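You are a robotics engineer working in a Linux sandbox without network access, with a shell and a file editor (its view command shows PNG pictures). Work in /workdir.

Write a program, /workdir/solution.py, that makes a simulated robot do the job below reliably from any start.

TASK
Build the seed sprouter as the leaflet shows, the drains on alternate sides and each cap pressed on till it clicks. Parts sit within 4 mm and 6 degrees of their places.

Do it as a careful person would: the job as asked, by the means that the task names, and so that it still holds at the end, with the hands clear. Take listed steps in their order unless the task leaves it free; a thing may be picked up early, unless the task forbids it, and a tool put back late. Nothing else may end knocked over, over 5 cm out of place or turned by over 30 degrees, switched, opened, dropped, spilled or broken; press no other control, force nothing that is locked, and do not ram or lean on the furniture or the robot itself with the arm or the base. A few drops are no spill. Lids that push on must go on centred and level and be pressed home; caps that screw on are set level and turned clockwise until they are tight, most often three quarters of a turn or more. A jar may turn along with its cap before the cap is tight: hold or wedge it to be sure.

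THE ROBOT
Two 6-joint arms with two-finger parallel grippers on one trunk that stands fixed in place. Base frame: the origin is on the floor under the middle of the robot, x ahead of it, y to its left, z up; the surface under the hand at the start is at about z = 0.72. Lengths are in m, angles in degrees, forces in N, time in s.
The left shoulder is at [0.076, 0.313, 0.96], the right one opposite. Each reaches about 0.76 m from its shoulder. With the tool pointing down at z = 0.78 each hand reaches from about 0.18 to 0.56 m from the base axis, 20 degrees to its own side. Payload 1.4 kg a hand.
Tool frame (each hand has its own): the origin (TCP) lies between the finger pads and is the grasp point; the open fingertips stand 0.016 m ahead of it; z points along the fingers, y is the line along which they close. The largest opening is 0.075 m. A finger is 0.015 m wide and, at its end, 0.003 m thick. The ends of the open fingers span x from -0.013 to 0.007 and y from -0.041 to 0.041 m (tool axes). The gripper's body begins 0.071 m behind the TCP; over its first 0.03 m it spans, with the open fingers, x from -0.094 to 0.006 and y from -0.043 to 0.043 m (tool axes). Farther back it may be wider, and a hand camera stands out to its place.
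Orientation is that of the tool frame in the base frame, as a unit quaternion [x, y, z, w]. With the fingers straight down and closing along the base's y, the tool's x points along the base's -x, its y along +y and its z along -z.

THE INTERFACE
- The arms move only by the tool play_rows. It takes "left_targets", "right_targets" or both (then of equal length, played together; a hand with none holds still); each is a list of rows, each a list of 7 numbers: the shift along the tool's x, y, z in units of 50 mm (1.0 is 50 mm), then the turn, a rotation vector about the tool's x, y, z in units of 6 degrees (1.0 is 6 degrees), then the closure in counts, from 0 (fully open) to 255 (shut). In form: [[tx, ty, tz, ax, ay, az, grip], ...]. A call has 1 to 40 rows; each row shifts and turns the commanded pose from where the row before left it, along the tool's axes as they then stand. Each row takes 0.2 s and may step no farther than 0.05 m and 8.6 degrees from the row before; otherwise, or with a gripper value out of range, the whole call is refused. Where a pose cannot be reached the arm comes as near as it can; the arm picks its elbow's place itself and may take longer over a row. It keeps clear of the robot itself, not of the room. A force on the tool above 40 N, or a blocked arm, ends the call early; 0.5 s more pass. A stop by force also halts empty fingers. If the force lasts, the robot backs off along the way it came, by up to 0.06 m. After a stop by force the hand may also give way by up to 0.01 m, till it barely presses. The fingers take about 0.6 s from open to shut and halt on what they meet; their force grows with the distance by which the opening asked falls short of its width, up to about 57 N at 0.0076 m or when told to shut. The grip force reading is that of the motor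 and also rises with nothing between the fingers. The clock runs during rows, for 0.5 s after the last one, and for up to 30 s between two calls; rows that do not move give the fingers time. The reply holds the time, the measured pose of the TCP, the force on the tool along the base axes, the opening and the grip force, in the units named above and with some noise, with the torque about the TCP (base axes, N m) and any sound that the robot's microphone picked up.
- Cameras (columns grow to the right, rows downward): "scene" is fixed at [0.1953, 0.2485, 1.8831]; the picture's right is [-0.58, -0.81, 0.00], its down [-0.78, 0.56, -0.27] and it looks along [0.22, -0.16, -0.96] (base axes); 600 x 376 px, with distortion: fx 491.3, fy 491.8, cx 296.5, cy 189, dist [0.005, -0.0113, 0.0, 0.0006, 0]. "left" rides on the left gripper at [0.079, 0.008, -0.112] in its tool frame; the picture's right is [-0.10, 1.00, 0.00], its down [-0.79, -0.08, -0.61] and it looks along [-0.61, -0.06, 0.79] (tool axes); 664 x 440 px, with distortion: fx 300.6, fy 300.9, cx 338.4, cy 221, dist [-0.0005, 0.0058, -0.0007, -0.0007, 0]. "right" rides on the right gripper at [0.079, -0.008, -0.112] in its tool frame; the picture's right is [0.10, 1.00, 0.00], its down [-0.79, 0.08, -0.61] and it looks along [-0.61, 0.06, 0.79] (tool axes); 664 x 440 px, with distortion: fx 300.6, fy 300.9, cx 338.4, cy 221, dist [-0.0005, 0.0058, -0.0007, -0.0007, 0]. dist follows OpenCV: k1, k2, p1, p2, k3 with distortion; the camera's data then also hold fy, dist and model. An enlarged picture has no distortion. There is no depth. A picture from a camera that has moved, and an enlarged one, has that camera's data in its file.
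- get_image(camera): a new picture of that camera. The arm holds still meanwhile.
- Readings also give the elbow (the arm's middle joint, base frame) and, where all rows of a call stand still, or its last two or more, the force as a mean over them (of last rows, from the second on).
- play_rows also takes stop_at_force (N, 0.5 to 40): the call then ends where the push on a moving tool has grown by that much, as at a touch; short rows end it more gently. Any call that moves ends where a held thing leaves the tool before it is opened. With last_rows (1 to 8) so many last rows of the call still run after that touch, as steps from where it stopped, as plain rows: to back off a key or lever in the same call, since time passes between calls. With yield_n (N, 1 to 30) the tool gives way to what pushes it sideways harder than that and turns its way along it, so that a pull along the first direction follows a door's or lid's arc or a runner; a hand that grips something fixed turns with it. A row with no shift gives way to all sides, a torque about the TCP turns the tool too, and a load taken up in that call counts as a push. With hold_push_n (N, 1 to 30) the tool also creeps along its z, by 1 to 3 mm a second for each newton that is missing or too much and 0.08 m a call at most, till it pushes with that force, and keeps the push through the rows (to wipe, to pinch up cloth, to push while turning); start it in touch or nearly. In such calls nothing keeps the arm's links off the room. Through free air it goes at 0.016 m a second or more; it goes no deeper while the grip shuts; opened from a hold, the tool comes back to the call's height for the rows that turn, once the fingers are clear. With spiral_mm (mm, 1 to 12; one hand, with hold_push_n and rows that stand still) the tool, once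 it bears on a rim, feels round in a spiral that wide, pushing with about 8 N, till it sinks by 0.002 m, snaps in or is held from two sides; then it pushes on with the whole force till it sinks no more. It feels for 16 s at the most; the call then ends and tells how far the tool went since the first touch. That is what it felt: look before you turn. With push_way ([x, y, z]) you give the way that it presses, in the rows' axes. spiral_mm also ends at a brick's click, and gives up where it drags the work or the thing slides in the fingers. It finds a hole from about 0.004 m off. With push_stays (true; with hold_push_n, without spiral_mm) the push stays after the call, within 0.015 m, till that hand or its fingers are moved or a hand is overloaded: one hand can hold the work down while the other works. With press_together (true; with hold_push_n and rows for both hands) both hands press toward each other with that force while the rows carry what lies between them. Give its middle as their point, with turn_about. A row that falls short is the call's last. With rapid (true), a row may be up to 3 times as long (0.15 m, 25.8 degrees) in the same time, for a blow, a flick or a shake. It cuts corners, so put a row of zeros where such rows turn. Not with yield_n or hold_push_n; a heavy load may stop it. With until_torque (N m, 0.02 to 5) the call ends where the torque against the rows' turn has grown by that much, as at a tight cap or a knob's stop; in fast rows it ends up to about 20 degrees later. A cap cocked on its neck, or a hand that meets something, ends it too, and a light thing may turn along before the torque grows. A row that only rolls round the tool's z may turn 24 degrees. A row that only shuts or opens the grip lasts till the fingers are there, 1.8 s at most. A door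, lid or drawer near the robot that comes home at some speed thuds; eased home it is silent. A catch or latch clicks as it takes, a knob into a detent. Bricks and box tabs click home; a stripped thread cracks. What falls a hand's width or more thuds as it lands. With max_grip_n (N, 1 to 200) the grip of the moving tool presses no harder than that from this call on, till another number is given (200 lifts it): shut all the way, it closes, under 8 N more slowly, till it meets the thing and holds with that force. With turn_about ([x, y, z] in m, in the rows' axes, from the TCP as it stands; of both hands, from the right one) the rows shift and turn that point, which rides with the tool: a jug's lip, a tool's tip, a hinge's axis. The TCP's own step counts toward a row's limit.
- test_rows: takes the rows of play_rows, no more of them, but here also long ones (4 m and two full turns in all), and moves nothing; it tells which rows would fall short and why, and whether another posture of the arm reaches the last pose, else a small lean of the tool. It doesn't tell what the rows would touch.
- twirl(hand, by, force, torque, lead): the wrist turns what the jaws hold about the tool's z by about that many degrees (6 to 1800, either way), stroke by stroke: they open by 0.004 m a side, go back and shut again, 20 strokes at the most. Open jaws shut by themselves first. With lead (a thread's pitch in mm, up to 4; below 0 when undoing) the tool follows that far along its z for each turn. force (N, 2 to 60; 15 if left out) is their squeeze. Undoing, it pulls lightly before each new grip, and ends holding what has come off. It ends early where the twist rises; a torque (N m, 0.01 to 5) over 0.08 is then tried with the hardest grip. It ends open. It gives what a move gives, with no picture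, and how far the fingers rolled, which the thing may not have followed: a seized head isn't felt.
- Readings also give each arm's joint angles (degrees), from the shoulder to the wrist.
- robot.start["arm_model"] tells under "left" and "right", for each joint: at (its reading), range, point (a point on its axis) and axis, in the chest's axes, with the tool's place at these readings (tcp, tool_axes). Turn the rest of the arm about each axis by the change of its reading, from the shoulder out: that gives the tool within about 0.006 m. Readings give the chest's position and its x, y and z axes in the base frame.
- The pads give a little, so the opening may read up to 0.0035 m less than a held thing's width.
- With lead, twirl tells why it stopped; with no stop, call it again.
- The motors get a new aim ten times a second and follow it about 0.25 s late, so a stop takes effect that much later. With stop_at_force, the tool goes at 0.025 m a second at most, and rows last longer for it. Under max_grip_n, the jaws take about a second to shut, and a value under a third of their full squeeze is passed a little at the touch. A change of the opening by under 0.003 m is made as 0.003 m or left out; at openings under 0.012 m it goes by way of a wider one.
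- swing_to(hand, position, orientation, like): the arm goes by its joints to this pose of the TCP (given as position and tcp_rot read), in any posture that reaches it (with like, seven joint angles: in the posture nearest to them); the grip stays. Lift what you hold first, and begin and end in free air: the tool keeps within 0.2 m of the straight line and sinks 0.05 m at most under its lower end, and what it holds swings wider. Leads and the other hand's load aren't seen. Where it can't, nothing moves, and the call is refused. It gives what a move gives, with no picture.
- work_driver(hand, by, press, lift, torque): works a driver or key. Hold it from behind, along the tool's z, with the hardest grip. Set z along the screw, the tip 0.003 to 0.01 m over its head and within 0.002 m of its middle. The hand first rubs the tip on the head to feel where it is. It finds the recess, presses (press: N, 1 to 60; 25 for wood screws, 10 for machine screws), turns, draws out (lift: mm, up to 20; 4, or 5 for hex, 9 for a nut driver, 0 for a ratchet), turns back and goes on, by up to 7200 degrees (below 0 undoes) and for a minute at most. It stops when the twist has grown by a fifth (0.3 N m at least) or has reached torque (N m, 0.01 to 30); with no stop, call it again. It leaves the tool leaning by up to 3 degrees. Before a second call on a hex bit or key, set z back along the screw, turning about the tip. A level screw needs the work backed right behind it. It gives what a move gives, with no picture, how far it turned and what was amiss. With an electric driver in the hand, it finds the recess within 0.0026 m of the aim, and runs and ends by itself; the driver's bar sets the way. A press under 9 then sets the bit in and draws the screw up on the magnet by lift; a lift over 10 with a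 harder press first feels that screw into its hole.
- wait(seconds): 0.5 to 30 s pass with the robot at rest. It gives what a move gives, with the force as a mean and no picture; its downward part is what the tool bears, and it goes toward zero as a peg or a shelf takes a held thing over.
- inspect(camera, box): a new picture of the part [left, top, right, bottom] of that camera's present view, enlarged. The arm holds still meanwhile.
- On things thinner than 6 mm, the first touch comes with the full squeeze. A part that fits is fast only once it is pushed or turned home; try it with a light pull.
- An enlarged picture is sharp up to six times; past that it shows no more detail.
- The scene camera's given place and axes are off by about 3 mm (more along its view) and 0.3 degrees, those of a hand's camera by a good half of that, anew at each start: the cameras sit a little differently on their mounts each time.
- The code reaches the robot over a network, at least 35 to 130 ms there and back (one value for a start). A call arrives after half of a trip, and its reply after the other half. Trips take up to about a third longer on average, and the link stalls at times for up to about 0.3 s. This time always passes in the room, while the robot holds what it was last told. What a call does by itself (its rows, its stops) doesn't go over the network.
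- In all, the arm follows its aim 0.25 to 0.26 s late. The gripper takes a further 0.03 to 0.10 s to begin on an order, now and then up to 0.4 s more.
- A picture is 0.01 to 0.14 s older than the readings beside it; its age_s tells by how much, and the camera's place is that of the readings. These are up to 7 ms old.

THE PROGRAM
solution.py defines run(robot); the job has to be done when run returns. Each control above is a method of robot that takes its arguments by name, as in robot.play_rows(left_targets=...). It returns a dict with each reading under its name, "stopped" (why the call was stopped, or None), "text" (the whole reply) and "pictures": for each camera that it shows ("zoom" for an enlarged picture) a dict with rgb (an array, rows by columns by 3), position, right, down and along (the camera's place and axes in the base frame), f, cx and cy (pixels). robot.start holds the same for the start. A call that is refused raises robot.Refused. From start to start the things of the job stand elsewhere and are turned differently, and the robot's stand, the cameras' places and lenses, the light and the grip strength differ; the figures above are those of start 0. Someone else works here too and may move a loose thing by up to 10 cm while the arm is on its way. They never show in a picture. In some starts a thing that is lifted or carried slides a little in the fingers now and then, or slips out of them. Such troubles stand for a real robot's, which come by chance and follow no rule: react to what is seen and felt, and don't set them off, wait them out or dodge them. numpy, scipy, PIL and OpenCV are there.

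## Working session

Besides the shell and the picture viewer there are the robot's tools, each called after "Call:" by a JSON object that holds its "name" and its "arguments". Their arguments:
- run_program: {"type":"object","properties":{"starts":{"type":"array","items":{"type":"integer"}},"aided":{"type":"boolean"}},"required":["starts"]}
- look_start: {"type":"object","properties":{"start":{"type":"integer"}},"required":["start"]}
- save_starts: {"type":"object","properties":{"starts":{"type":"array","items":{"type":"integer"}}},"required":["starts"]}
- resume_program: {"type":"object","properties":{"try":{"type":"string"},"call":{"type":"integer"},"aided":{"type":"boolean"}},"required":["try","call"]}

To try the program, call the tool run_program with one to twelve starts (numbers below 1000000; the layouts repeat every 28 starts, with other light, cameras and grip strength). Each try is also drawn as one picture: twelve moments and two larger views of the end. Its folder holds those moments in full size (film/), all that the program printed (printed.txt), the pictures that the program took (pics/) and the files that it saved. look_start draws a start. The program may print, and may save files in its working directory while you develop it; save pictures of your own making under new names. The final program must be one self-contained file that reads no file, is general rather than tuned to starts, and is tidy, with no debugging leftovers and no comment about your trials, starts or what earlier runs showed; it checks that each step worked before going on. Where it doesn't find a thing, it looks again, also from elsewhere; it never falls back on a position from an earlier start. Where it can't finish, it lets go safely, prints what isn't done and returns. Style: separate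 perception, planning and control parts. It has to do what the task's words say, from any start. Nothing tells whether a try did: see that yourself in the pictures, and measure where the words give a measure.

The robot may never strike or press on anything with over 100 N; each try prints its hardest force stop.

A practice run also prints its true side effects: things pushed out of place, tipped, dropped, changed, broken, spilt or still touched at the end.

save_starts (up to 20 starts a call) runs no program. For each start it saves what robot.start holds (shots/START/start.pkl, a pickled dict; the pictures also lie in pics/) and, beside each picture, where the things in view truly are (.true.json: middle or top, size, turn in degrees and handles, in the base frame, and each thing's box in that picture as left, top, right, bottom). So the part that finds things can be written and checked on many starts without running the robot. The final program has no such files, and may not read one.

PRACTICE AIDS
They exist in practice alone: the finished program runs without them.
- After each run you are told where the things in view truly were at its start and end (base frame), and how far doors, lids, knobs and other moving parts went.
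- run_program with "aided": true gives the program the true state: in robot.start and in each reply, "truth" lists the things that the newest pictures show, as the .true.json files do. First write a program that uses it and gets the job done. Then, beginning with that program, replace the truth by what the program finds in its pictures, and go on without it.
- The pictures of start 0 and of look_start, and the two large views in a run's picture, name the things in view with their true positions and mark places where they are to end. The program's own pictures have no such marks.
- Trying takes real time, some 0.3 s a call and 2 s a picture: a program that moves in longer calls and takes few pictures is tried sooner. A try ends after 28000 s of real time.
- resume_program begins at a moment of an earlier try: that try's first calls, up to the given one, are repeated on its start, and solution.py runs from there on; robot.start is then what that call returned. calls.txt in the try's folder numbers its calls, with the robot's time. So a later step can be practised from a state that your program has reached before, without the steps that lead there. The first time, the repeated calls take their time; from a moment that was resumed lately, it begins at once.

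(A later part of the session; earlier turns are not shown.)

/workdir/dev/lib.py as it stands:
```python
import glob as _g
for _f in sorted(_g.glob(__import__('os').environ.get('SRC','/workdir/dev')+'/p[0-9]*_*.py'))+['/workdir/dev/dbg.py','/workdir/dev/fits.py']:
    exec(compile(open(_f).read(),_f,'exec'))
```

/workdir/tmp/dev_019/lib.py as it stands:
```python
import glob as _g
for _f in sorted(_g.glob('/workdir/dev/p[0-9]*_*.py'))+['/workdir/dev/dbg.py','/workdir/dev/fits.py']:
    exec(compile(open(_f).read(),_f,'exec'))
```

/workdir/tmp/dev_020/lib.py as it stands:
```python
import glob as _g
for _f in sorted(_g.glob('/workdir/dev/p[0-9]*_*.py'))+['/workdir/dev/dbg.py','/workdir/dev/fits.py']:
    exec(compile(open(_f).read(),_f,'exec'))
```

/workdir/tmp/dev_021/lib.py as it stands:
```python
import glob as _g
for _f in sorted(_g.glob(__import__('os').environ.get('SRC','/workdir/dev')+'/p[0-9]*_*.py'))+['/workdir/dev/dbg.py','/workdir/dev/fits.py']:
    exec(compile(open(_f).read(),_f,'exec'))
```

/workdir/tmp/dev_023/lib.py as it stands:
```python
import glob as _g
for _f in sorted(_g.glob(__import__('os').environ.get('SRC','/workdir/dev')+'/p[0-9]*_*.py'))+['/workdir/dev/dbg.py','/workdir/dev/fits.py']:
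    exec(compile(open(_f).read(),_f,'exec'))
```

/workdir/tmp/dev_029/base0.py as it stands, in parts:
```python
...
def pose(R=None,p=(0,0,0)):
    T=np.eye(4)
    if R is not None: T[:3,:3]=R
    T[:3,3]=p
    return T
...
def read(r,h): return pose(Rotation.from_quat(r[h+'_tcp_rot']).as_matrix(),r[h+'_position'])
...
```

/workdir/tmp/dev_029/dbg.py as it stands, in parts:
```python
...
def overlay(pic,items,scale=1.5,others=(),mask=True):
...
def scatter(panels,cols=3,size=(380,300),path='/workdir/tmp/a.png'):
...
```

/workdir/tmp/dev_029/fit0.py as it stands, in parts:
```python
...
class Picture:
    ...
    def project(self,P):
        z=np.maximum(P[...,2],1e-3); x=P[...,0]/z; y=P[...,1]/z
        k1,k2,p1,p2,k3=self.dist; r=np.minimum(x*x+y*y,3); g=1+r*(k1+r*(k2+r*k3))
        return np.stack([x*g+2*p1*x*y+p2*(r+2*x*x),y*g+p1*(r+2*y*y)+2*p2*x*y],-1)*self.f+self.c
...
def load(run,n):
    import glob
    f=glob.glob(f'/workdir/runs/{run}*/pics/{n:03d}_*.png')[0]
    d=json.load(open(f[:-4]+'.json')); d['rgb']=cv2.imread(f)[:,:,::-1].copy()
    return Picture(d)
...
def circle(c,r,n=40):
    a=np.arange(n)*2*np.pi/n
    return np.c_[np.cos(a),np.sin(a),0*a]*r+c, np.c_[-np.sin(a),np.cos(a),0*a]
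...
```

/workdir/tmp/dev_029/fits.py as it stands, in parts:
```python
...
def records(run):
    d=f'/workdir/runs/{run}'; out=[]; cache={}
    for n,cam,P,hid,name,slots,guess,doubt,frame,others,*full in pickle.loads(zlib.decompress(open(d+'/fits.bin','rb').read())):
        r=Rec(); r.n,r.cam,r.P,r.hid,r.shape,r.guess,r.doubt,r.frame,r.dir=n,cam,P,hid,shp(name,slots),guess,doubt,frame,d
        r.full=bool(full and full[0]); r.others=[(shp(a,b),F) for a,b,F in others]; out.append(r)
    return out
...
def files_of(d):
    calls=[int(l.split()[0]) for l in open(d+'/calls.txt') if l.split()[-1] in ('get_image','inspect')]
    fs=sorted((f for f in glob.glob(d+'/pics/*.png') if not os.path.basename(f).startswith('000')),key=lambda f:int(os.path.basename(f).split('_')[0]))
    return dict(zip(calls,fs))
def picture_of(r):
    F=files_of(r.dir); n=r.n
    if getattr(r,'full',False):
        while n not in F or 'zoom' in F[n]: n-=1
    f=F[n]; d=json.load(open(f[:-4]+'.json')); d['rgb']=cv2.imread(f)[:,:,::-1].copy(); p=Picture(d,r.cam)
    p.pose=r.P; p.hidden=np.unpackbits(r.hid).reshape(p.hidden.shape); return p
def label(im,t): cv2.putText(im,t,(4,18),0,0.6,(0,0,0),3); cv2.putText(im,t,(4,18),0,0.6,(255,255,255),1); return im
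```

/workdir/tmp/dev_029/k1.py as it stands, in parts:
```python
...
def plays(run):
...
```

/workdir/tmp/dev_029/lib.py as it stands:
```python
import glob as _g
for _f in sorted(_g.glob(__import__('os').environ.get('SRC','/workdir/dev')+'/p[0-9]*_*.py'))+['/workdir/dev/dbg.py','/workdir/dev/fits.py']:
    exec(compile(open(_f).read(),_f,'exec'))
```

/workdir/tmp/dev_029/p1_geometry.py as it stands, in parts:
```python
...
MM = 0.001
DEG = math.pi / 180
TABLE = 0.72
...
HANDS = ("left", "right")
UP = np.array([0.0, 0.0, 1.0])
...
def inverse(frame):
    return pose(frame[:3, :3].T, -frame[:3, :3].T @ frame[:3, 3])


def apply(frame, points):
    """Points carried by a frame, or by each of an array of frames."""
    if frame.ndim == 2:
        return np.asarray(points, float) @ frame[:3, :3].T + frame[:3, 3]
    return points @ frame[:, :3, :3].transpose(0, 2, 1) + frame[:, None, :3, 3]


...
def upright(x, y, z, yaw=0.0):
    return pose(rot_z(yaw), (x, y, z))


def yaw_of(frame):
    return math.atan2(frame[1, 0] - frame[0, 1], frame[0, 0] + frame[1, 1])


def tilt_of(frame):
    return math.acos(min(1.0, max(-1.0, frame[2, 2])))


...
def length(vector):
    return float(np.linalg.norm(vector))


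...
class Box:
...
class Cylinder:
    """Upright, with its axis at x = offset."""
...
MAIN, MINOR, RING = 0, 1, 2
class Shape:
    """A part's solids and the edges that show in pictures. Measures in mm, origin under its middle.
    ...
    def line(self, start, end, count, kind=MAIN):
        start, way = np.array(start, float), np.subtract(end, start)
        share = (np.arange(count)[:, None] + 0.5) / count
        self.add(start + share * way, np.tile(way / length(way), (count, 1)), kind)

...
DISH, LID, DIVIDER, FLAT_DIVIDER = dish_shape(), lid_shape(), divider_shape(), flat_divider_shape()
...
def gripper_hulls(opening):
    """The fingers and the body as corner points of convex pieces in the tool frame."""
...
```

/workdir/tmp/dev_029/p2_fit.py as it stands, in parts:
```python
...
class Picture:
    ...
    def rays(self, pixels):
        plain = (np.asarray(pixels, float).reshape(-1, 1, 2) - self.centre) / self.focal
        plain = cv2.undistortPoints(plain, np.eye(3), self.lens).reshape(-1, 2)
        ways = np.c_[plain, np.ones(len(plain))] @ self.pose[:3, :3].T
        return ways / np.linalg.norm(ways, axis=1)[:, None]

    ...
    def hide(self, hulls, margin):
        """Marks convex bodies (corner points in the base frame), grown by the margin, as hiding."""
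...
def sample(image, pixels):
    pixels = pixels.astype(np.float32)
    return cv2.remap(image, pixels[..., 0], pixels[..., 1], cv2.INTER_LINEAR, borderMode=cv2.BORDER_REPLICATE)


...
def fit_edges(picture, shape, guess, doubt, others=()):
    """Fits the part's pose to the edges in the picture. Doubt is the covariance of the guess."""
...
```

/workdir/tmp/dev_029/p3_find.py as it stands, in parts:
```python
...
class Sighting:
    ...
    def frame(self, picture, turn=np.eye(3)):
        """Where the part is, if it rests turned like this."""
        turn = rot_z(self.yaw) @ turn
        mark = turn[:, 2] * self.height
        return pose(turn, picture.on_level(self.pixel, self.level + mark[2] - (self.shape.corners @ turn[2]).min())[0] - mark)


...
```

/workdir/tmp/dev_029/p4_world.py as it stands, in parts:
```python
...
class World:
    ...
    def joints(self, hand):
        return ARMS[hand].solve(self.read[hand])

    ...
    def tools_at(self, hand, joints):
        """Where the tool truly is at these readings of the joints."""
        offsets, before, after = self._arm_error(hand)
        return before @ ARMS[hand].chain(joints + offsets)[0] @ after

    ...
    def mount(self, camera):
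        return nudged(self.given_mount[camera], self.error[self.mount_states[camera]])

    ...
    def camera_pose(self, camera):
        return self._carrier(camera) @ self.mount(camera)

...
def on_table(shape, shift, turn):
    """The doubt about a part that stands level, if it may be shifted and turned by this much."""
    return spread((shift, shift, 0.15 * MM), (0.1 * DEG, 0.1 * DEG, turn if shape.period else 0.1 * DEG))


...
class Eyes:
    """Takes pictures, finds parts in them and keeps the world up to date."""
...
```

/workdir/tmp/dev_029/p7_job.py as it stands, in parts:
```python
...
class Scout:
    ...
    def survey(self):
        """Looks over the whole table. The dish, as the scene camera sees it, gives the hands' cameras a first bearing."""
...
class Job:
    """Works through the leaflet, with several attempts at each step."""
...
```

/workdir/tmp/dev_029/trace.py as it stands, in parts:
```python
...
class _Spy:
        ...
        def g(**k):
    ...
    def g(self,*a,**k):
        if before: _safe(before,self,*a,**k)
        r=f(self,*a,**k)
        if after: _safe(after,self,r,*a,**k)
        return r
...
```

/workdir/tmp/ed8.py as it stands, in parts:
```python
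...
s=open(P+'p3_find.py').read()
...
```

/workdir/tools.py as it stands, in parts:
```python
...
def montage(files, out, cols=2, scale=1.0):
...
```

```bash
cd /workdir && cat > dev/replay.py <<'E'
from lib import *
class Out(Exception): pass
class Replay:
    class Refused(Exception): pass
    def __init__(s,run):
        s.d=f'/workdir/runs/{run}'; plays,start=pickle.loads(zlib.decompress(open(s.d+'/plays.bin','rb').read()))
        s.plays={n:(k,r) for n,k,r in plays}; s.n=0; s.files=files_of(s.d)
        s.start=dict(start,pictures={c:s.pic(f'{s.d}/pics/000_{c}.png') for c in ('left','right','scene')})
    def pic(s,f):
        d=json.load(open(f[:-4]+'.json')); d['rgb']=cv2.imread(f)[:,:,::-1].copy(); return d
    def play_rows(s,**k):
        s.n+=1
        if s.n not in s.plays: raise Out(s.n)
        return dict(s.plays[s.n][1],text='')
    def get_image(s,camera):
        s.n+=1
        if s.n not in s.files or camera not in s.files[s.n]: raise Out(s.n)
        return {'pictures':{camera:s.pic(s.files[s.n])}}
    def inspect(s,camera,box):
        s.n+=1
        if s.n not in s.files or 'zoom' not in s.files[s.n]: raise Out(s.n)
        return {'pictures':{'zoom':s.pic(s.files[s.n])}}
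def surveyed(run):
    """Job after the survey, and its full pictures."""
    f=f'/workdir/tmp/survey_{run}.pkl'
    robot=Replay(run); job=Job(robot); pics=[]
    old=Eyes.picture
    def picture(self,camera):
        p=old(self,camera)
        if sys._getframe(1).f_code.co_name=='scan': pics.append((p,self.world.joints(camera) if camera in HANDS else None))
        return p
    Eyes.picture=picture
    try: job.scout.survey()
    except Out as e: print('out of step at',e)
    finally: Eyes.picture=old
    return job,pics
if __name__=='__main__':
    for run in sys.argv[1:]:
        t=time.time(); job,pics=surveyed(run); w=job.world
        out=[]
        for p,q in pics:
            final=w.tools_at(p.camera,q)@w.mount(p.camera) if q is not None else w.camera_pose('scene')
            out.append(dict(camera=p.camera,rgb=p.rgb,pose=p.pose,final=final,hidden=p.hidden,focal=p.focal,centre=p.centre,lens=p.lens))
        pickle.dump((out,[(q.shape.name,getattr(q.shape,'slots',None),q.frame) for q in w.parts],w.error),open(f'/workdir/tmp/survey_{run}.pkl','wb'))
        print(run,len(pics),len(w.parts),'%.0fs'%(time.time()-t),flush=True)
E
cd dev && python3 replay.py 030_start92 030_start74
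```

```text
030_start92 11 12 8s
out of step at 16
030_start74 2 1 2s
```

```bash
cd /workdir && cat > dev/s1.py <<'E'
from lib import *
import re
def survey_pictures(run):
    d=f'/workdir/runs/{run}'; R=records(run); F=files_of(d)
    end=int([l for l in open(d+'/trace.txt') if 'SURVEY' in l][0].split()[0])
    plays,start=pickle.loads(zlib.decompress(open(d+'/plays.bin','rb').read())); pn=[n for n,_,_ in plays]
    out=[]
    for n,f in F.items():
        if n<=end and ('left' in f or 'right' in f):
            cam='left' if 'left' in f else 'right'
            data=json.load(open(f[:-4]+'.json')); data['rgb']=cv2.imread(f)[:,:,::-1].copy(); p=Picture(data,cam)
            lo=max(m for m in pn if m<n); hi=min(m for m in pn if m>n)
            if any(q.camera==cam and q.lo==lo for q in out): continue
            rs=[r for r in R if lo<r.n<hi and r.cam==cam]; p.lo=lo
            if not rs: continue
            p.pose=rs[-1].P
            mount=inverse(pose(Rotation.from_quat(start[cam+'_tcp_rot']).as_matrix(),start[cam+'_position']))@Picture(dict(json.load(open(f'{d}/pics/000_{cam}.json')),rgb=p.rgb),cam).read_pose
            p.hide([apply(p.pose@inverse(mount),h) for h in gripper_hulls(0.0)],3*MM)
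            out.append(p)
    dish=[tuple(float(x) for x in m.groups()) for l in open(d+'/trace.txt') if (m:=re.match(r'      drip dish \((-?\d+),(-?\d+)',l))]
    return out,np.array(dish[0])*MM
def marks(pictures):
    sift,found=cv2.SIFT_create(contrastThreshold=0.02),[]
    for p in pictures:
        keys,codes=sift.detectAndCompute(cv2.cvtColor(p.rgb,cv2.COLOR_RGB2GRAY),1-cv2.dilate(p.hidden,np.ones((9,9),np.uint8)))
        found.append((p.eye,p.rays([k.pt for k in keys]),codes))
    pts=[]
    for (ea,ra,ca),(eb,rb,cb) in itertools.combinations(found,2):
        m=[(a.queryIdx,a.trainIdx) for a,b in cv2.BFMatcher().knnMatch(ca,cb,k=2) if a.distance<0.75*b.distance]
        if not m: continue
        i,j=np.array(m).T; a,b=ra[i],rb[j]; n=np.cross(a,b); s=(n*n).sum(1)
        ta=(np.cross(eb-ea,b)*n).sum(1)/s; tb=(np.cross(eb-ea,a)*n).sum(1)/s
        A,B=ea+ta[:,None]*a,eb+tb[:,None]*b
        ok=(s>0.2**2)&(ta>0.1)&(tb>0.1)&(np.linalg.norm(A-B,axis=1)<6*MM)
        pts.append((A+B)[ok]/2)
    return np.vstack(pts)
if __name__=='__main__':
    panels=[]
    for run in sys.argv[1:]:
        P,dish=survey_pictures(run); t=time.time(); X=marks(P); print(run,len(P),len(X),dish,'%.1fs'%(time.time()-t))
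        X=X[(X[:,2]>0.7)&(X[:,2]<1.2)&(X[:,0]<1.1)&(np.abs(X[:,1])<0.9)]; X[:,:2]-=dish
        hi=X[X[:,2]>TABLE+0.05]; lo=X[X[:,2]<=TABLE+0.05]
        mid=X[np.abs(X[:,1])<0.25]
        panels+=[(run[-7:]+' yx',[(-hi[:,1],hi[:,0]),(-lo[:,1],lo[:,0])]),('xz',[(mid[:,0],mid[:,2]-TABLE)])]
    scatter(panels,4)
E
cd dev && python3 s1.py 030_start92 030_start74 030_start77 030_start75 030_start72 030_start89
```

```text
030_start92 9 569 [ 0.421 -0.001] 0.5s
030_start74 10 612 [0.423 0.052] 0.6s
030_start77 10 614 [ 0.421 -0.051] 0.6s
030_start75 9 596 [0.422 0.099] 0.5s
030_start72 8 307 [ 0.42  -0.051] 0.4s
030_start89 8 205 [0.472 0.101] 0.4s
```

View /workdir/tmp/a.png

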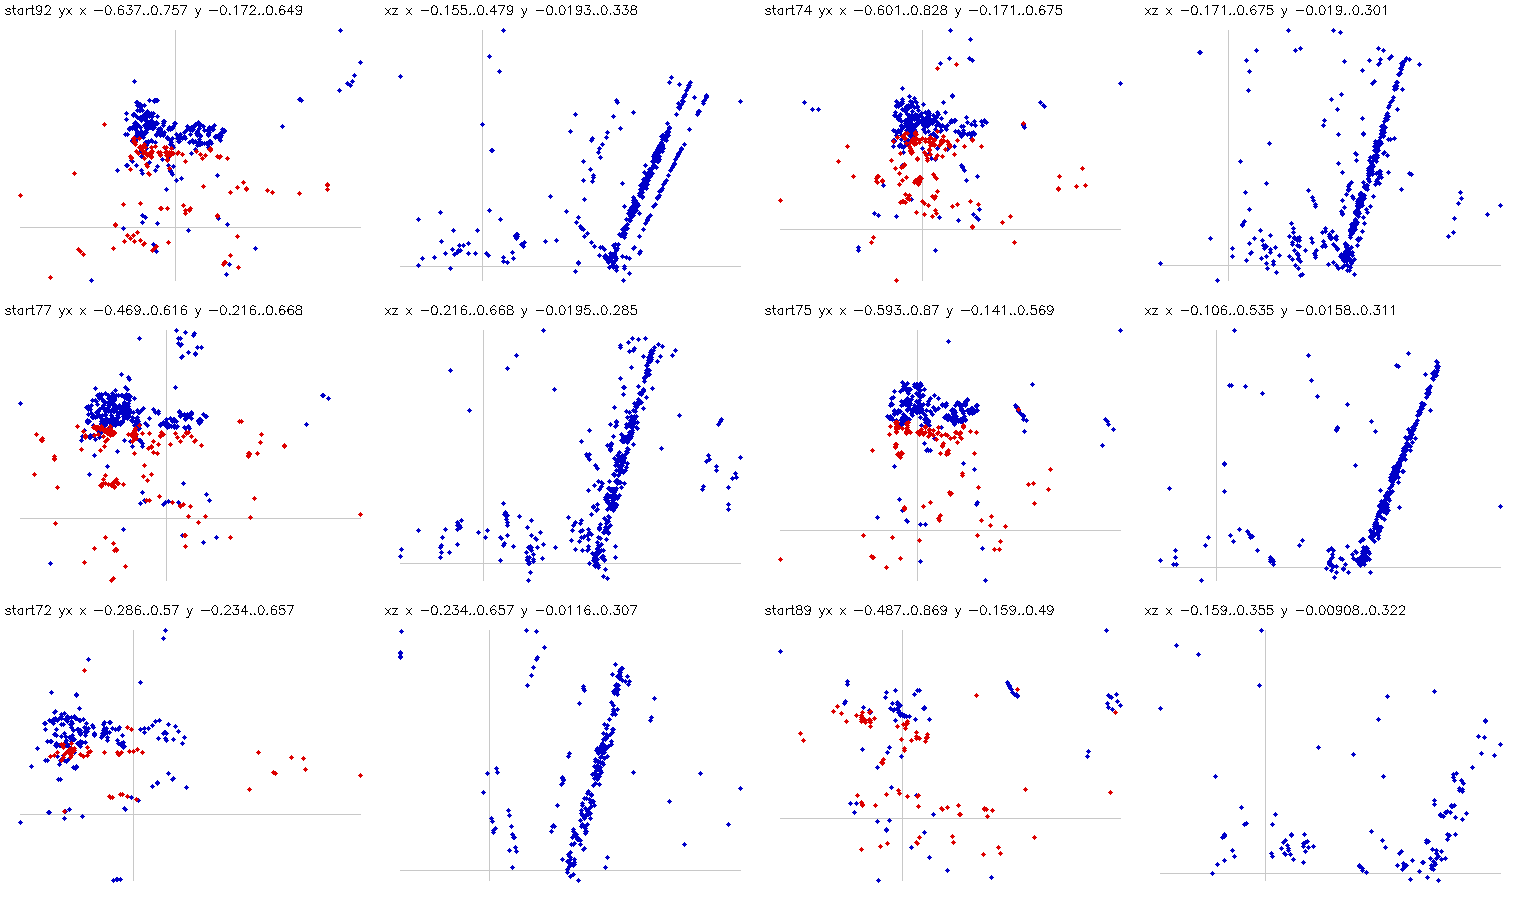

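```bash
cd /workdir/dev && cat > s2.py <<'E'
from lib import *
# orthophoto of the table from the scene camera, in mm relative to the dish
run=sys.argv[1]
out,parts,err=pickle.load(open(f'/workdir/tmp/survey_{run}.pkl','rb'))
dish=[f for n,s,f in parts if n=='drip dish'][0][:3,3]
o=out[0]; p=Picture(dict(rgb=o['rgb'],right=o['final'][:3,0],down=o['final'][:3,1],along=o['final'][:3,2],position=o['final'][:3,3],f=o['focal'][0],fy=o['focal'][1],cx=o['centre'][0]+.5,cy=o['centre'][1]+.5,dist=o['lens']),'scene')
xs=np.arange(0.65,-0.35,-0.00125); ys=np.arange(0.85,-0.85,-0.00125)
G=np.stack(np.meshgrid(xs,ys,[0.0],indexing='ij'),-1)[:,:,0]+dish
im=sample(p.rgb,p.project(G))[:,:,::-1].copy()
for x in np.arange(-0.3,0.65,0.1): r=int((0.65-x)/0.00125); cv2.line(im,(0,r),(2000,r),(0,0,255),1); cv2.putText(im,'%.1f'%x,(2,r-2),0,0.5,(0,0,255))
for y in np.arange(-0.8,0.85,0.1): c=int((0.85-y)/0.00125); cv2.line(im,(c,0),(c,2000),(0,0,255),1); cv2.putText(im,'%.1f'%y,(c+2,14),0,0.5,(0,0,255))
cv2.imwrite('/workdir/tmp/a.png',im); print(p.eye-dish, dish)
E
python3 s2.py 030_start92
```

```text
[-0.40209912 -0.27573253  1.47463732] [ 0.4209489  -0.00084136  0.71999405]
```

View /workdir/tmp/a.png

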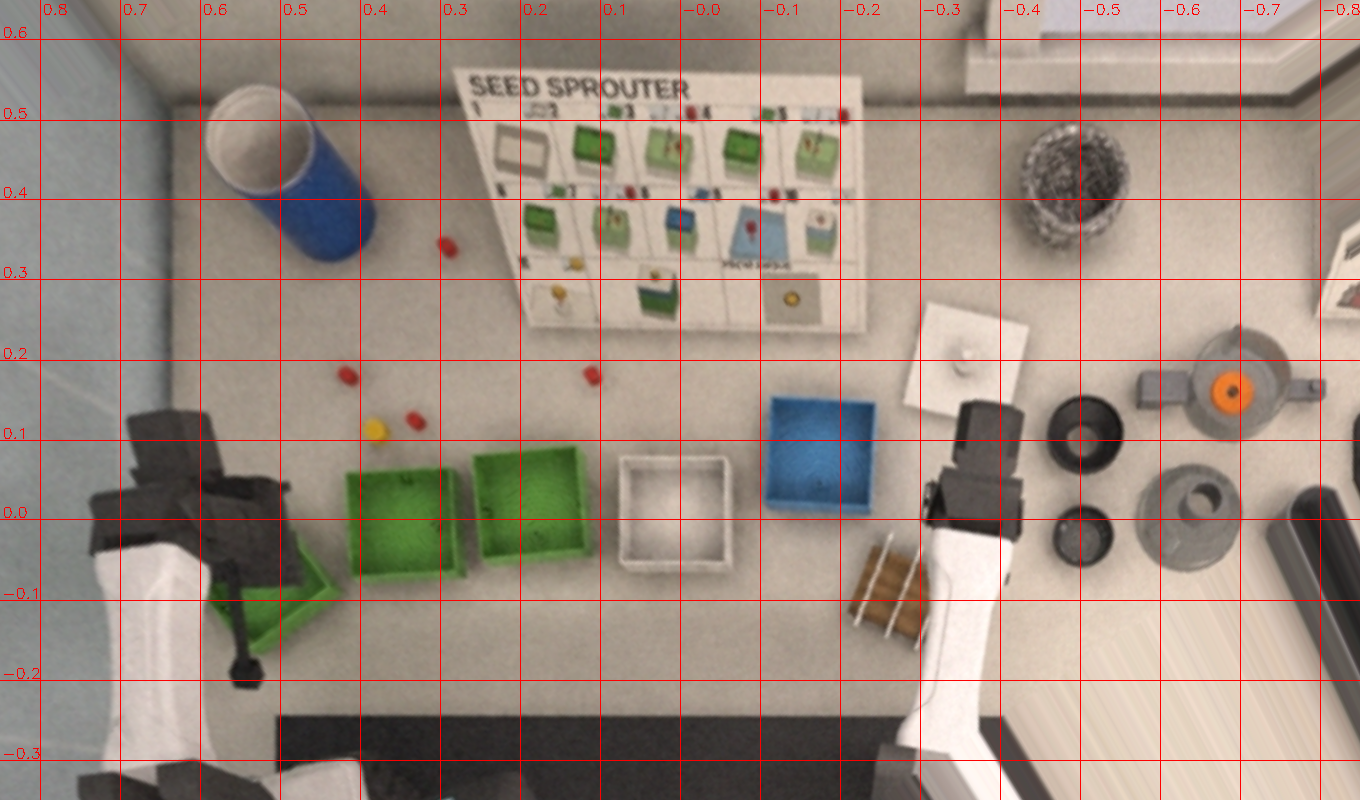

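```bash
cd /workdir/dev && ls ../runs | grep -E "^0(22|23|29|30)" | tr '\n' ' ' && cat > s3.py <<'E'
from s1 import *
def board(X,parts_top=TABLE+50*MM):
    X=X[(X[:,2]>parts_top)&(X[:,2]<TABLE+0.35)]
    a,b,c=X[np.random.default_rng(0).integers(len(X),size=(3,2000))]
    normals=np.cross(b-a,c-a); normals/=np.linalg.norm(normals,axis=1)[:,None]+1e-12
    near=(np.abs(normals@X.T-(normals*a).sum(1)[:,None])<6*MM)&(np.abs(normals[:,2:])<0.75)
    on=X[near[near.sum(1).argmax()]]
    for _ in range(3):
        mid=on.mean(0); n=np.linalg.svd(on-mid,full_matrices=False)[2][2]; n*=-np.sign(n[2])
        on=X[np.abs((X-mid)@n)<8*MM]
        on=on[cKDTree(on).query(on,k=4)[0][:,-1]<50*MM]
    y=np.cross(UP,n); y/=length(y); z=np.cross(n,y)
    F=pose(np.c_[n,y,z],mid-z*(mid[2]-TABLE)/z[2]); L=apply(inverse(F),on)
    return F,L[:,1].min(),L[:,1].max(),L[:,2].max(),len(on),len(X)
if __name__=='__main__':
    ims=[]; res={}
    for run in sys.argv[1:]:
        P,dish=survey_pictures(run); X=marks(P); F,lo,hi,top,n,N=board(X)
        C=apply(F,[(0,lo,0),(0,hi,0),(0,hi,top),(0,lo,top)]); res[run]=(F,lo,hi,top,dish)
        print(run,int(run.split('start')[1])%28,n,N,'foot',np.round(C[:2,:2]-dish,3).ravel(),'yaw %.1f lean %.1f top %.3f'%(yaw_of(F)/DEG,tilt_of(F)/DEG,top))
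        r=[r for r in records(run) if r.cam=='scene']; r0=[x for x in r if x.full][0]; p=picture_of(r0); p.pose=[x for x in r if x.n<90][-1].P
        im=p.rgb[:,:,::-1].copy(); u=p.project(C); cv2.polylines(im,[u.round().astype(np.int32)],True,(0,0,255),1)
        c=np.clip(u.mean(0).astype(int),(130,110),(470,266)); ims.append(label(im[c[1]-110:c[1]+110,c[0]-130:c[0]+130].copy(),run[9:]))
    montage(ims,'/workdir/tmp/a.png',6); pickle.dump(res,open('/workdir/tmp/boards.pkl','wb'))
E
python3 s3.py $(ls ../runs | grep -E "^0(22|23|29|30)")
```

```text
022_start56 022_start57 022_start58 022_start59 022_start60 022_start61 022_start62 022_start63 022_start64 022_start65 022_start66 022_start67 023_start14 023_start15 023_start16 023_start17 023_start18 023_start19 023_start20 023_start21 023_start22 023_start23 023_start24 023_start25 029_start71 029_start80 030_start68 030_start70 030_start72 030_start73 030_start74 030_start75 030_start77 030_start79 030_start88 030_start89 030_start92 030_start93 022_start56 0 149 452 foot [ 0.216 -0.206  0.243  0.172] yaw -4.0 lean 40.3 top 0.254
022_start57 1 40 236 foot [ 0.173 -0.135  0.112  0.185] yaw 10.7 lean 53.4 top 0.288
022_start58 2 299 350 foot [ 0.251 -0.13   0.292  0.275] yaw -5.7 lean 30.6 top 0.300
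022_start59 3 174 379 foot [ 0.277 -0.464  0.239  0.191] yaw 3.3 lean 36.2 top 0.301
022_start60 4 88 217 foot [ 0.283 -0.218  0.231  0.113] yaw 8.9 lean 38.4 top 0.330
022_start61 5 18 52 foot [ 1.304 -0.036  1.226 -0.947] yaw 175.2 lean 85.0 top 1.056
022_start62 6 43 211 foot [ 0.194 -0.225  0.223  0.082] yaw -5.4 lean 50.3 top 0.232
022_start63 7 55 413 foot [-0.095 -0.206 -0.147  0.088] yaw 10.1 lean 72.1 top 0.537
022_start64 8 178 558 foot [ 0.198 -0.221  0.178  0.174] yaw 2.9 lean 42.6 top 0.348
022_start65 9 226 425 foot [ 0.263 -0.167  0.221  0.216] yaw 6.3 lean 35.8 top 0.310
022_start66 10 209 323 foot [ 0.249 -0.132  0.272  0.273] yaw -3.3 lean 35.9 top 0.281
022_start67 11 56 181 foot [ 0.312 -0.151  0.301  0.143] yaw 2.2 lean 22.2 top 0.222
023_start14 14 486 599 foot [ 0.313 -0.434  0.233  0.208] yaw 7.1 lean 29.8 top 0.301
023_start15 15 80 358 foot [ 0.229 -0.186  0.2    0.145] yaw 5.0 lean 48.2 top 0.254
023_start16 16 44 229 foot [ 0.152 -0.129  0.119  0.184] yaw 5.9 lean 47.9 top 0.281
023_start17 17 93 236 foot [ 0.16  -0.12   0.241  0.226] yaw -13.2 lean 37.9 top 0.246
023_start18 18 119 382 foot [ 0.229 -0.261  0.214  0.1  ] yaw 2.4 lean 45.3 top 0.350
023_start19 19 246 303 foot [ 0.268 -0.842  0.269  0.119] yaw -0.0 lean 30.0 top 0.298
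023_start20 20 40 303 foot [ 0.148 -0.158  0.059  0.074] yaw 21.0 lean 64.0 top 0.374
023_start21 21 71 510 foot [ 0.088 -0.127  0.004  0.096] yaw 20.6 lean 67.0 top 0.457
023_start22 22 121 344 foot [ 0.254 -0.205  0.248  0.173] yaw 0.9 lean 40.6 top 0.276
023_start23 23 56 183 foot [ 0.22  -0.17   0.225  0.106] yaw -1.1 lean 39.2 top 0.256
023_start24 24 350 417 foot [ 0.23  -0.099  0.264  0.267] yaw -5.3 lean 29.7 top 0.298
023_start25 25 229 271 foot [ 0.203 -0.054  0.258  0.269] yaw -9.7 lean 32.1 top 0.302
029_start71 15 56 474 foot [ 0.013 -0.352 -0.115 -0.124] yaw 29.3 lean 74.6 top 0.588
029_start80 24 71 406 foot [ 0.13  -0.83   0.086  0.169] yaw 2.5 lean 60.5 top 0.299
030_start68 12 272 348 foot [ 0.286 -0.462  0.24   0.239] yaw 3.7 lean 30.8 top 0.297
030_start70 14 369 443 foot [ 0.303 -0.437  0.229  0.206] yaw 6.6 lean 31.9 top 0.313
030_start72 16 34 223 foot [-0.2   -0.066 -0.213  0.173] yaw 3.0 lean 73.0 top 0.558/workdir/dev/s3.py:9: RuntimeWarning: Mean of empty slice.
  mid=on.mean(0); n=np.linalg.svd(on-mid,full_matrices=False)[2][2]; n*=-np.sign(n[2])
numpy/_core/_methods.py:136: RuntimeWarning: invalid value encountered in divide
  ret = um.true_divide(
Traceback (most recent call last):
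  File "/workdir/dev/s3.py", line 18, in <module>
    P,dish=survey_pictures(run); X=marks(P); F,lo,hi,top,n,N=board(X)
                                                             ~~~~~^^^
  File "/workdir/dev/s3.py", line 9, in board
    mid=on.mean(0); n=np.linalg.svd(on-mid,full_matrices=False)[2][2]; n*=-np.sign(n[2])
                      ~~~~~~~~~~~~~~~~~~~~~~~~~~~~~~~~~~~~~~~~~~~~^^^
IndexError: index 2 is out of bounds for axis 0 with size 0
```

View /workdir/tmp/a.png

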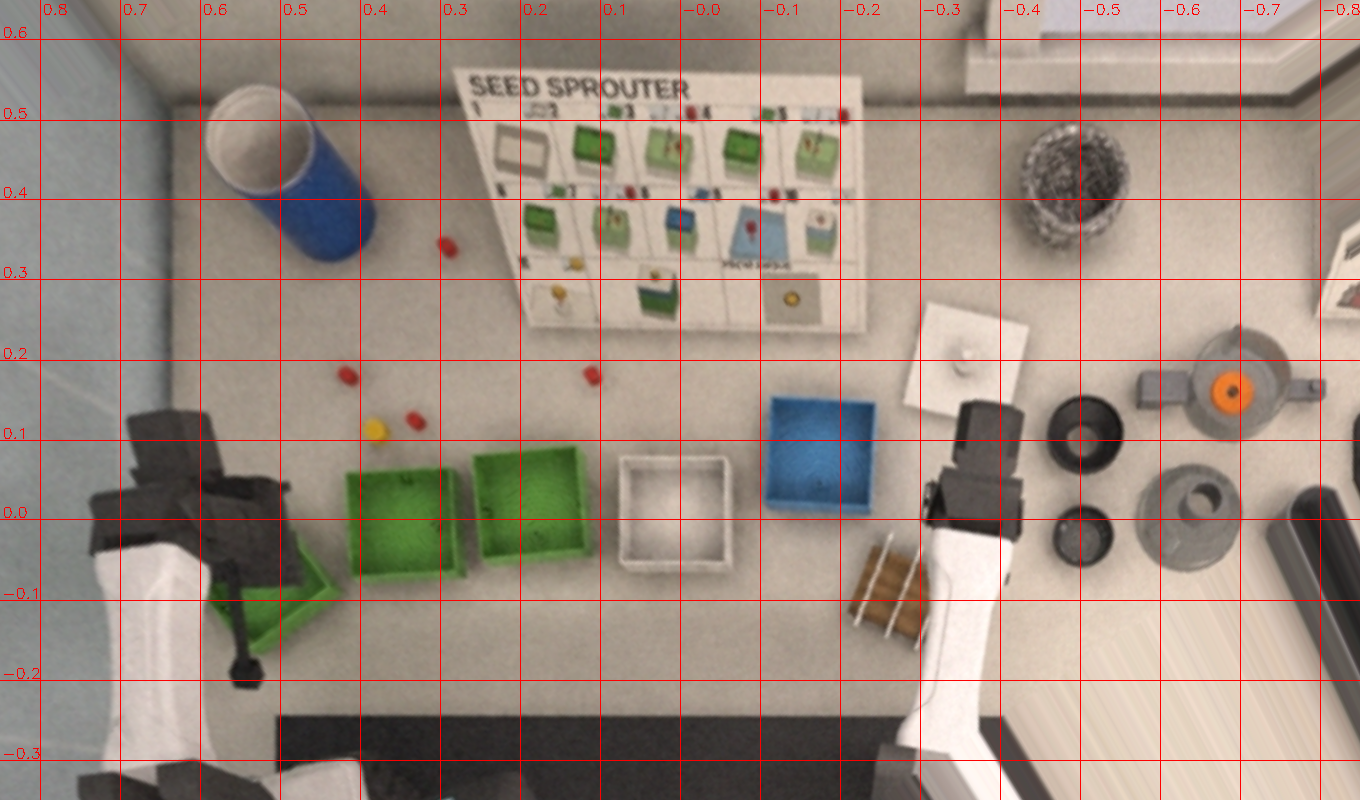

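```bash
cd /workdir/dev && cat > s4.py <<'E'
from lib import *
import re
def scene_of(run):
    R=records(run); r=[r for r in R if r.cam=='scene']; end=int([l for l in open(f'/workdir/runs/{run}/trace.txt') if 'SURVEY' in l][0].split()[0])
    p=picture_of([x for x in r if x.full][0]); last=[x for x in r if x.n<=end][-1]; p.pose=last.P
    return p,last.others+[(last.shape,last.frame)]
def board_shape(W=420,L=297,lean=30):
    back,top=L*math.sin(lean*DEG),L*math.cos(lean*DEG)
    shape=Shape('leaflet','white',(2*back,W,top),[Box((back,-W/2,0),(back+1,W/2,1))])
    for x,z in ((0,1),(back,top)): shape.line((x,-W/2,z),(x,W/2,z),30)
    for y in (-W/2,W/2): shape.line((0,y,1),(back,y,top),24)
    return shape
BOARD=board_shape()
def find(p,others,shape=BOARD):
    fits=[fit_edges(p,shape,upright(x,y,TABLE),on_table(shape,22*MM,6*DEG),others) for x in np.arange(0.55,0.9,0.05) for y in np.arange(-0.25,0.31,0.05)]
    return sorted(fits,key=lambda f:-f.main*min(f.seen,70))
if __name__=='__main__':
    ims=[]; res={}
    for run in sys.argv[1:]:
        p,others=scene_of(run); dish=[f for s,f in others if s is DISH][0][:3,3]; t=time.time(); fits=find(p,others); f=fits[0]
        nxt=next(g for g in fits if length((g.frame-f.frame)[:3,3])>0.02)
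        print(run,int(run.split('start')[1])%28,'n%d m%.2f next n%d %.2f'%(f.seen,f.main,nxt.seen,nxt.main),np.round(f.frame[:2,3]-dish[:2],3),'yaw %.1f'%(yaw_of(f.frame)/DEG),'%.1fs'%(time.time()-t),flush=True)
        res[run]=(f.frame,dish)
        im=overlay(p,[(BOARD,f.frame)],1.0,others); c=np.clip(p.project(apply(f.frame,BOARD.middle+(0.07,0,0))).astype(int),(130,110),(470,266)); ims.append(label(im[c[1]-110:c[1]+110,c[0]-130:c[0]+130].copy(),run[9:]))
    montage(ims,'/workdir/tmp/a.png',6); pickle.dump(res,open('/workdir/tmp/boards.pkl','wb'))
E
python3 s4.py $(ls ../runs | grep -E "^0(22|23)")
```

```text
022_start56 0 n108 m0.86 next n91 0.68 [ 0.278 -0.015] yaw -6.9 2.2s
022_start57 1 n93 m0.80 next n65 0.73 [0.276 0.051] yaw 11.2 2.2s
022_start58 2 n93 m0.82 next n71 0.74 [0.276 0.059] yaw -5.6 2.1s
022_start59 3 n108 m0.86 next n100 0.68 [0.282 0.001] yaw 3.0 2.3s
022_start60 4 n100 m0.89 next n89 0.71 [ 0.287 -0.088] yaw 6.2 2.1s
022_start61 5 n50 m0.87 next n54 0.73 [0.248 0.108] yaw -8.6 1.9s
022_start62 6 n100 m0.84 next n91 0.62 [ 0.286 -0.101] yaw -5.6 2.1s
022_start63 7 n106 m0.85 next n97 0.65 [0.259 0.036] yaw -1.9 2.2s
022_start64 8 n108 m0.85 next n102 0.64 [ 0.239 -0.019] yaw -0.6 2.2s
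022_start65 9 n108 m0.85 next n108 0.63 [0.275 0.015] yaw 6.4 2.2s
022_start66 10 n87 m0.95 next n65 0.79 [0.284 0.067] yaw -4.2 2.0s
022_start67 11 n102 m0.86 next n85 0.66 [0.282 0.041] yaw 3.9 2.4s
023_start14 14 n108 m0.88 next n100 0.65 [0.266 0.01 ] yaw 7.7 2.4s
023_start15 15 n108 m0.85 next n108 0.61 [ 0.298 -0.006] yaw 1.0 2.4s
023_start16 16 n91 m0.94 next n83 0.69 [ 0.225 -0.006] yaw 6.3 2.1s
023_start17 17 n82 m0.81 next n62 0.75 [0.24  0.062] yaw -14.3 2.0s
023_start18 18 n106 m0.80 next n108 0.76 [ 0.289 -0.082] yaw -0.2 2.3s
023_start19 19 n108 m0.85 next n88 0.70 [ 0.275 -0.074] yaw 0.0 2.1s
023_start20 20 n99 m0.89 next n88 0.67 [0.3  0.01] yaw 3.3 2.1s
023_start21 21 n108 m0.88 next n101 0.71 [0.288 0.06 ] yaw -2.6 2.2s
023_start22 22 n108 m0.88 next n105 0.64 [ 0.299 -0.021] yaw -1.4 2.3s
023_start23 23 n108 m0.86 next n104 0.61 [0.271 0.03 ] yaw -3.7 2.3s
023_start24 24 n108 m0.83 next n108 0.59 [0.254 0.097] yaw -5.3 2.1s
023_start25 25 n89 m0.93 next n66 0.83 [0.246 0.116] yaw -9.7 1.9s
```

View /workdir/tmp/a.png

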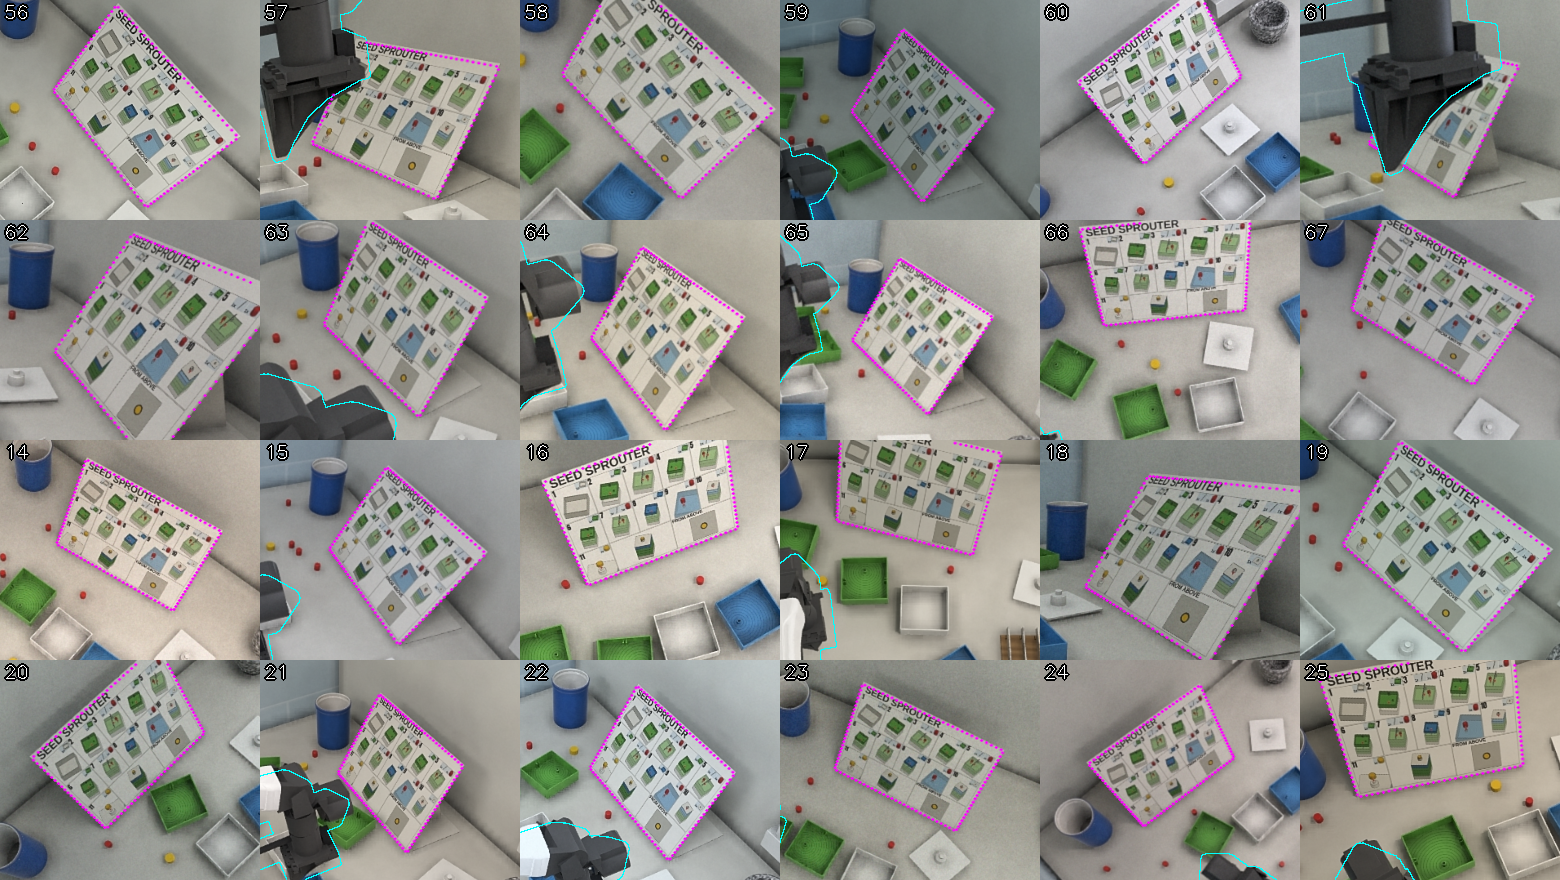

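```bash
cd /workdir/dev && cat > s5.py <<'E'
from s4 import *
res=pickle.load(open('/workdir/tmp/boards.pkl','rb'))
D=[(scene_of(r),F) for r,(F,_) in res.items()]
def score(W,L,lean):
    sh=board_shape(W,L,lean); m=[fit_edges(p,sh,F,on_table(sh,4*MM,1*DEG),o).main for (p,o),F in D]; return np.mean(m),np.min(m)
x=[420,297,30]; best=score(*x); print(x,best)
for step in (4,2,1):
    better=True
    while better:
        better=False
        for d in itertools.product((-1,0,1),repeat=3):
            y=[x[0]+d[0]*step,x[1]+d[1]*step,x[2]+d[2]*step/4]; s=score(*y)
            if s[0]>best[0]+1e-4: x,best,better=y,s,True; print(x,best,flush=True)
E
timeout 550 python3 s5.py
```

```text
[420, 297, 30] (np.float64(0.8653639828165373), np.float64(0.7952075600624084))
[420, 301, 30.0] (np.float64(0.8992934897542), np.float64(0.7433353662490845))
[424, 301, 30.0] (np.float64(0.9098505849639574), np.float64(0.7762689590454102))
[420, 305, 29.0] (np.float64(0.9344781289498011), np.float64(0.7946171164512634))
[420, 303, 29.5] (np.float64(0.9507955213387808), np.float64(0.909029483795166))
[420, 303, 30.0] (np.float64(0.9509300068020821), np.float64(0.8606632947921753))
[422, 303, 29.5] (np.float64(0.9626776203513145), np.float64(0.9227334260940552))
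[422, 303, 30.0] (np.float64(0.9676951964696249), np.float64(0.8745494484901428))
[422, 303, 29.75] (np.float64(0.9682103743155798), np.float64(0.9051821827888489))
[422, 304, 29.75] (np.float64(0.9686429450909296), np.float64(0.921535074710846))
```

```bash
cd /workdir/dev && sed -i 's/def board_shape(W=420,L=297,lean=30)/def board_shape(W=422,L=304,lean=29.8)/' s4.py && python3 s4.py $(ls ../runs | grep -E "^0(22|23|29|30)") | awk '{print $1,$2,$3,$4,$6,$7,$8,$9,$10,$11,$12}' | column -c 200 && cat > s6.py <<'E'
from s4 import *
# crock position per run
side=Cylinder(57,0,160); CROCK=Shape('crock','blue',(120,120,160),[side],0); CROCK.circle(56,0,48); CROCK.circle(60,160,48); CROCK.outlines=[(side,16,MAIN)]
if __name__=='__main__':
    res=pickle.load(open('/workdir/tmp/boards.pkl','rb')); ims=[]
    for run,(F,dish) in list(res.items())[:24]:
        p,o=scene_of(run); f=fit_edges(p,CROCK,upright(dish[0]+0.377,dish[1]+0.438,TABLE),on_table(CROCK,20*MM,DEG),o)
        print(run[9:],f.seen,'%.2f'%f.main,np.round(f.frame[:2,3]-dish[:2],3),end='; ')
        im=overlay(p,[(CROCK,f.frame)],1.0,o); c=np.clip(p.project(apply(f.frame,CROCK.middle)).astype(int),(80,70),(520,306)); ims.append(label(im[c[1]-70:c[1]+70,c[0]-80:c[0]+80].copy(),run[9:]))
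    montage(ims,'/workdir/tmp/a.png',8)
E
python3 s6.py
```

```text
bash: column: command not found
Traceback (most recent call last):
  File "/workdir/dev/s4.py", line 20, in <module>
    p,others=scene_of(run); dish=[f for s,f in others if s is DISH][0][:3,3]; t=time.time(); fits=find(p,others); f=fits[0]
             ~~~~~~~~^^^^^
  File "/workdir/dev/s4.py", line 5, in scene_of
    p=picture_of([x for x in r if x.full][0]); last=[x for x in r if x.n<=end][-1]; p.pose=last.P
                 ~~~~~~~~~~~~~~~~~~~~~~~~^^^
IndexError: list index out of range
python3.13: can't open file '/workdir/dev/s6.py': [Errno 2] No such file or directory
```

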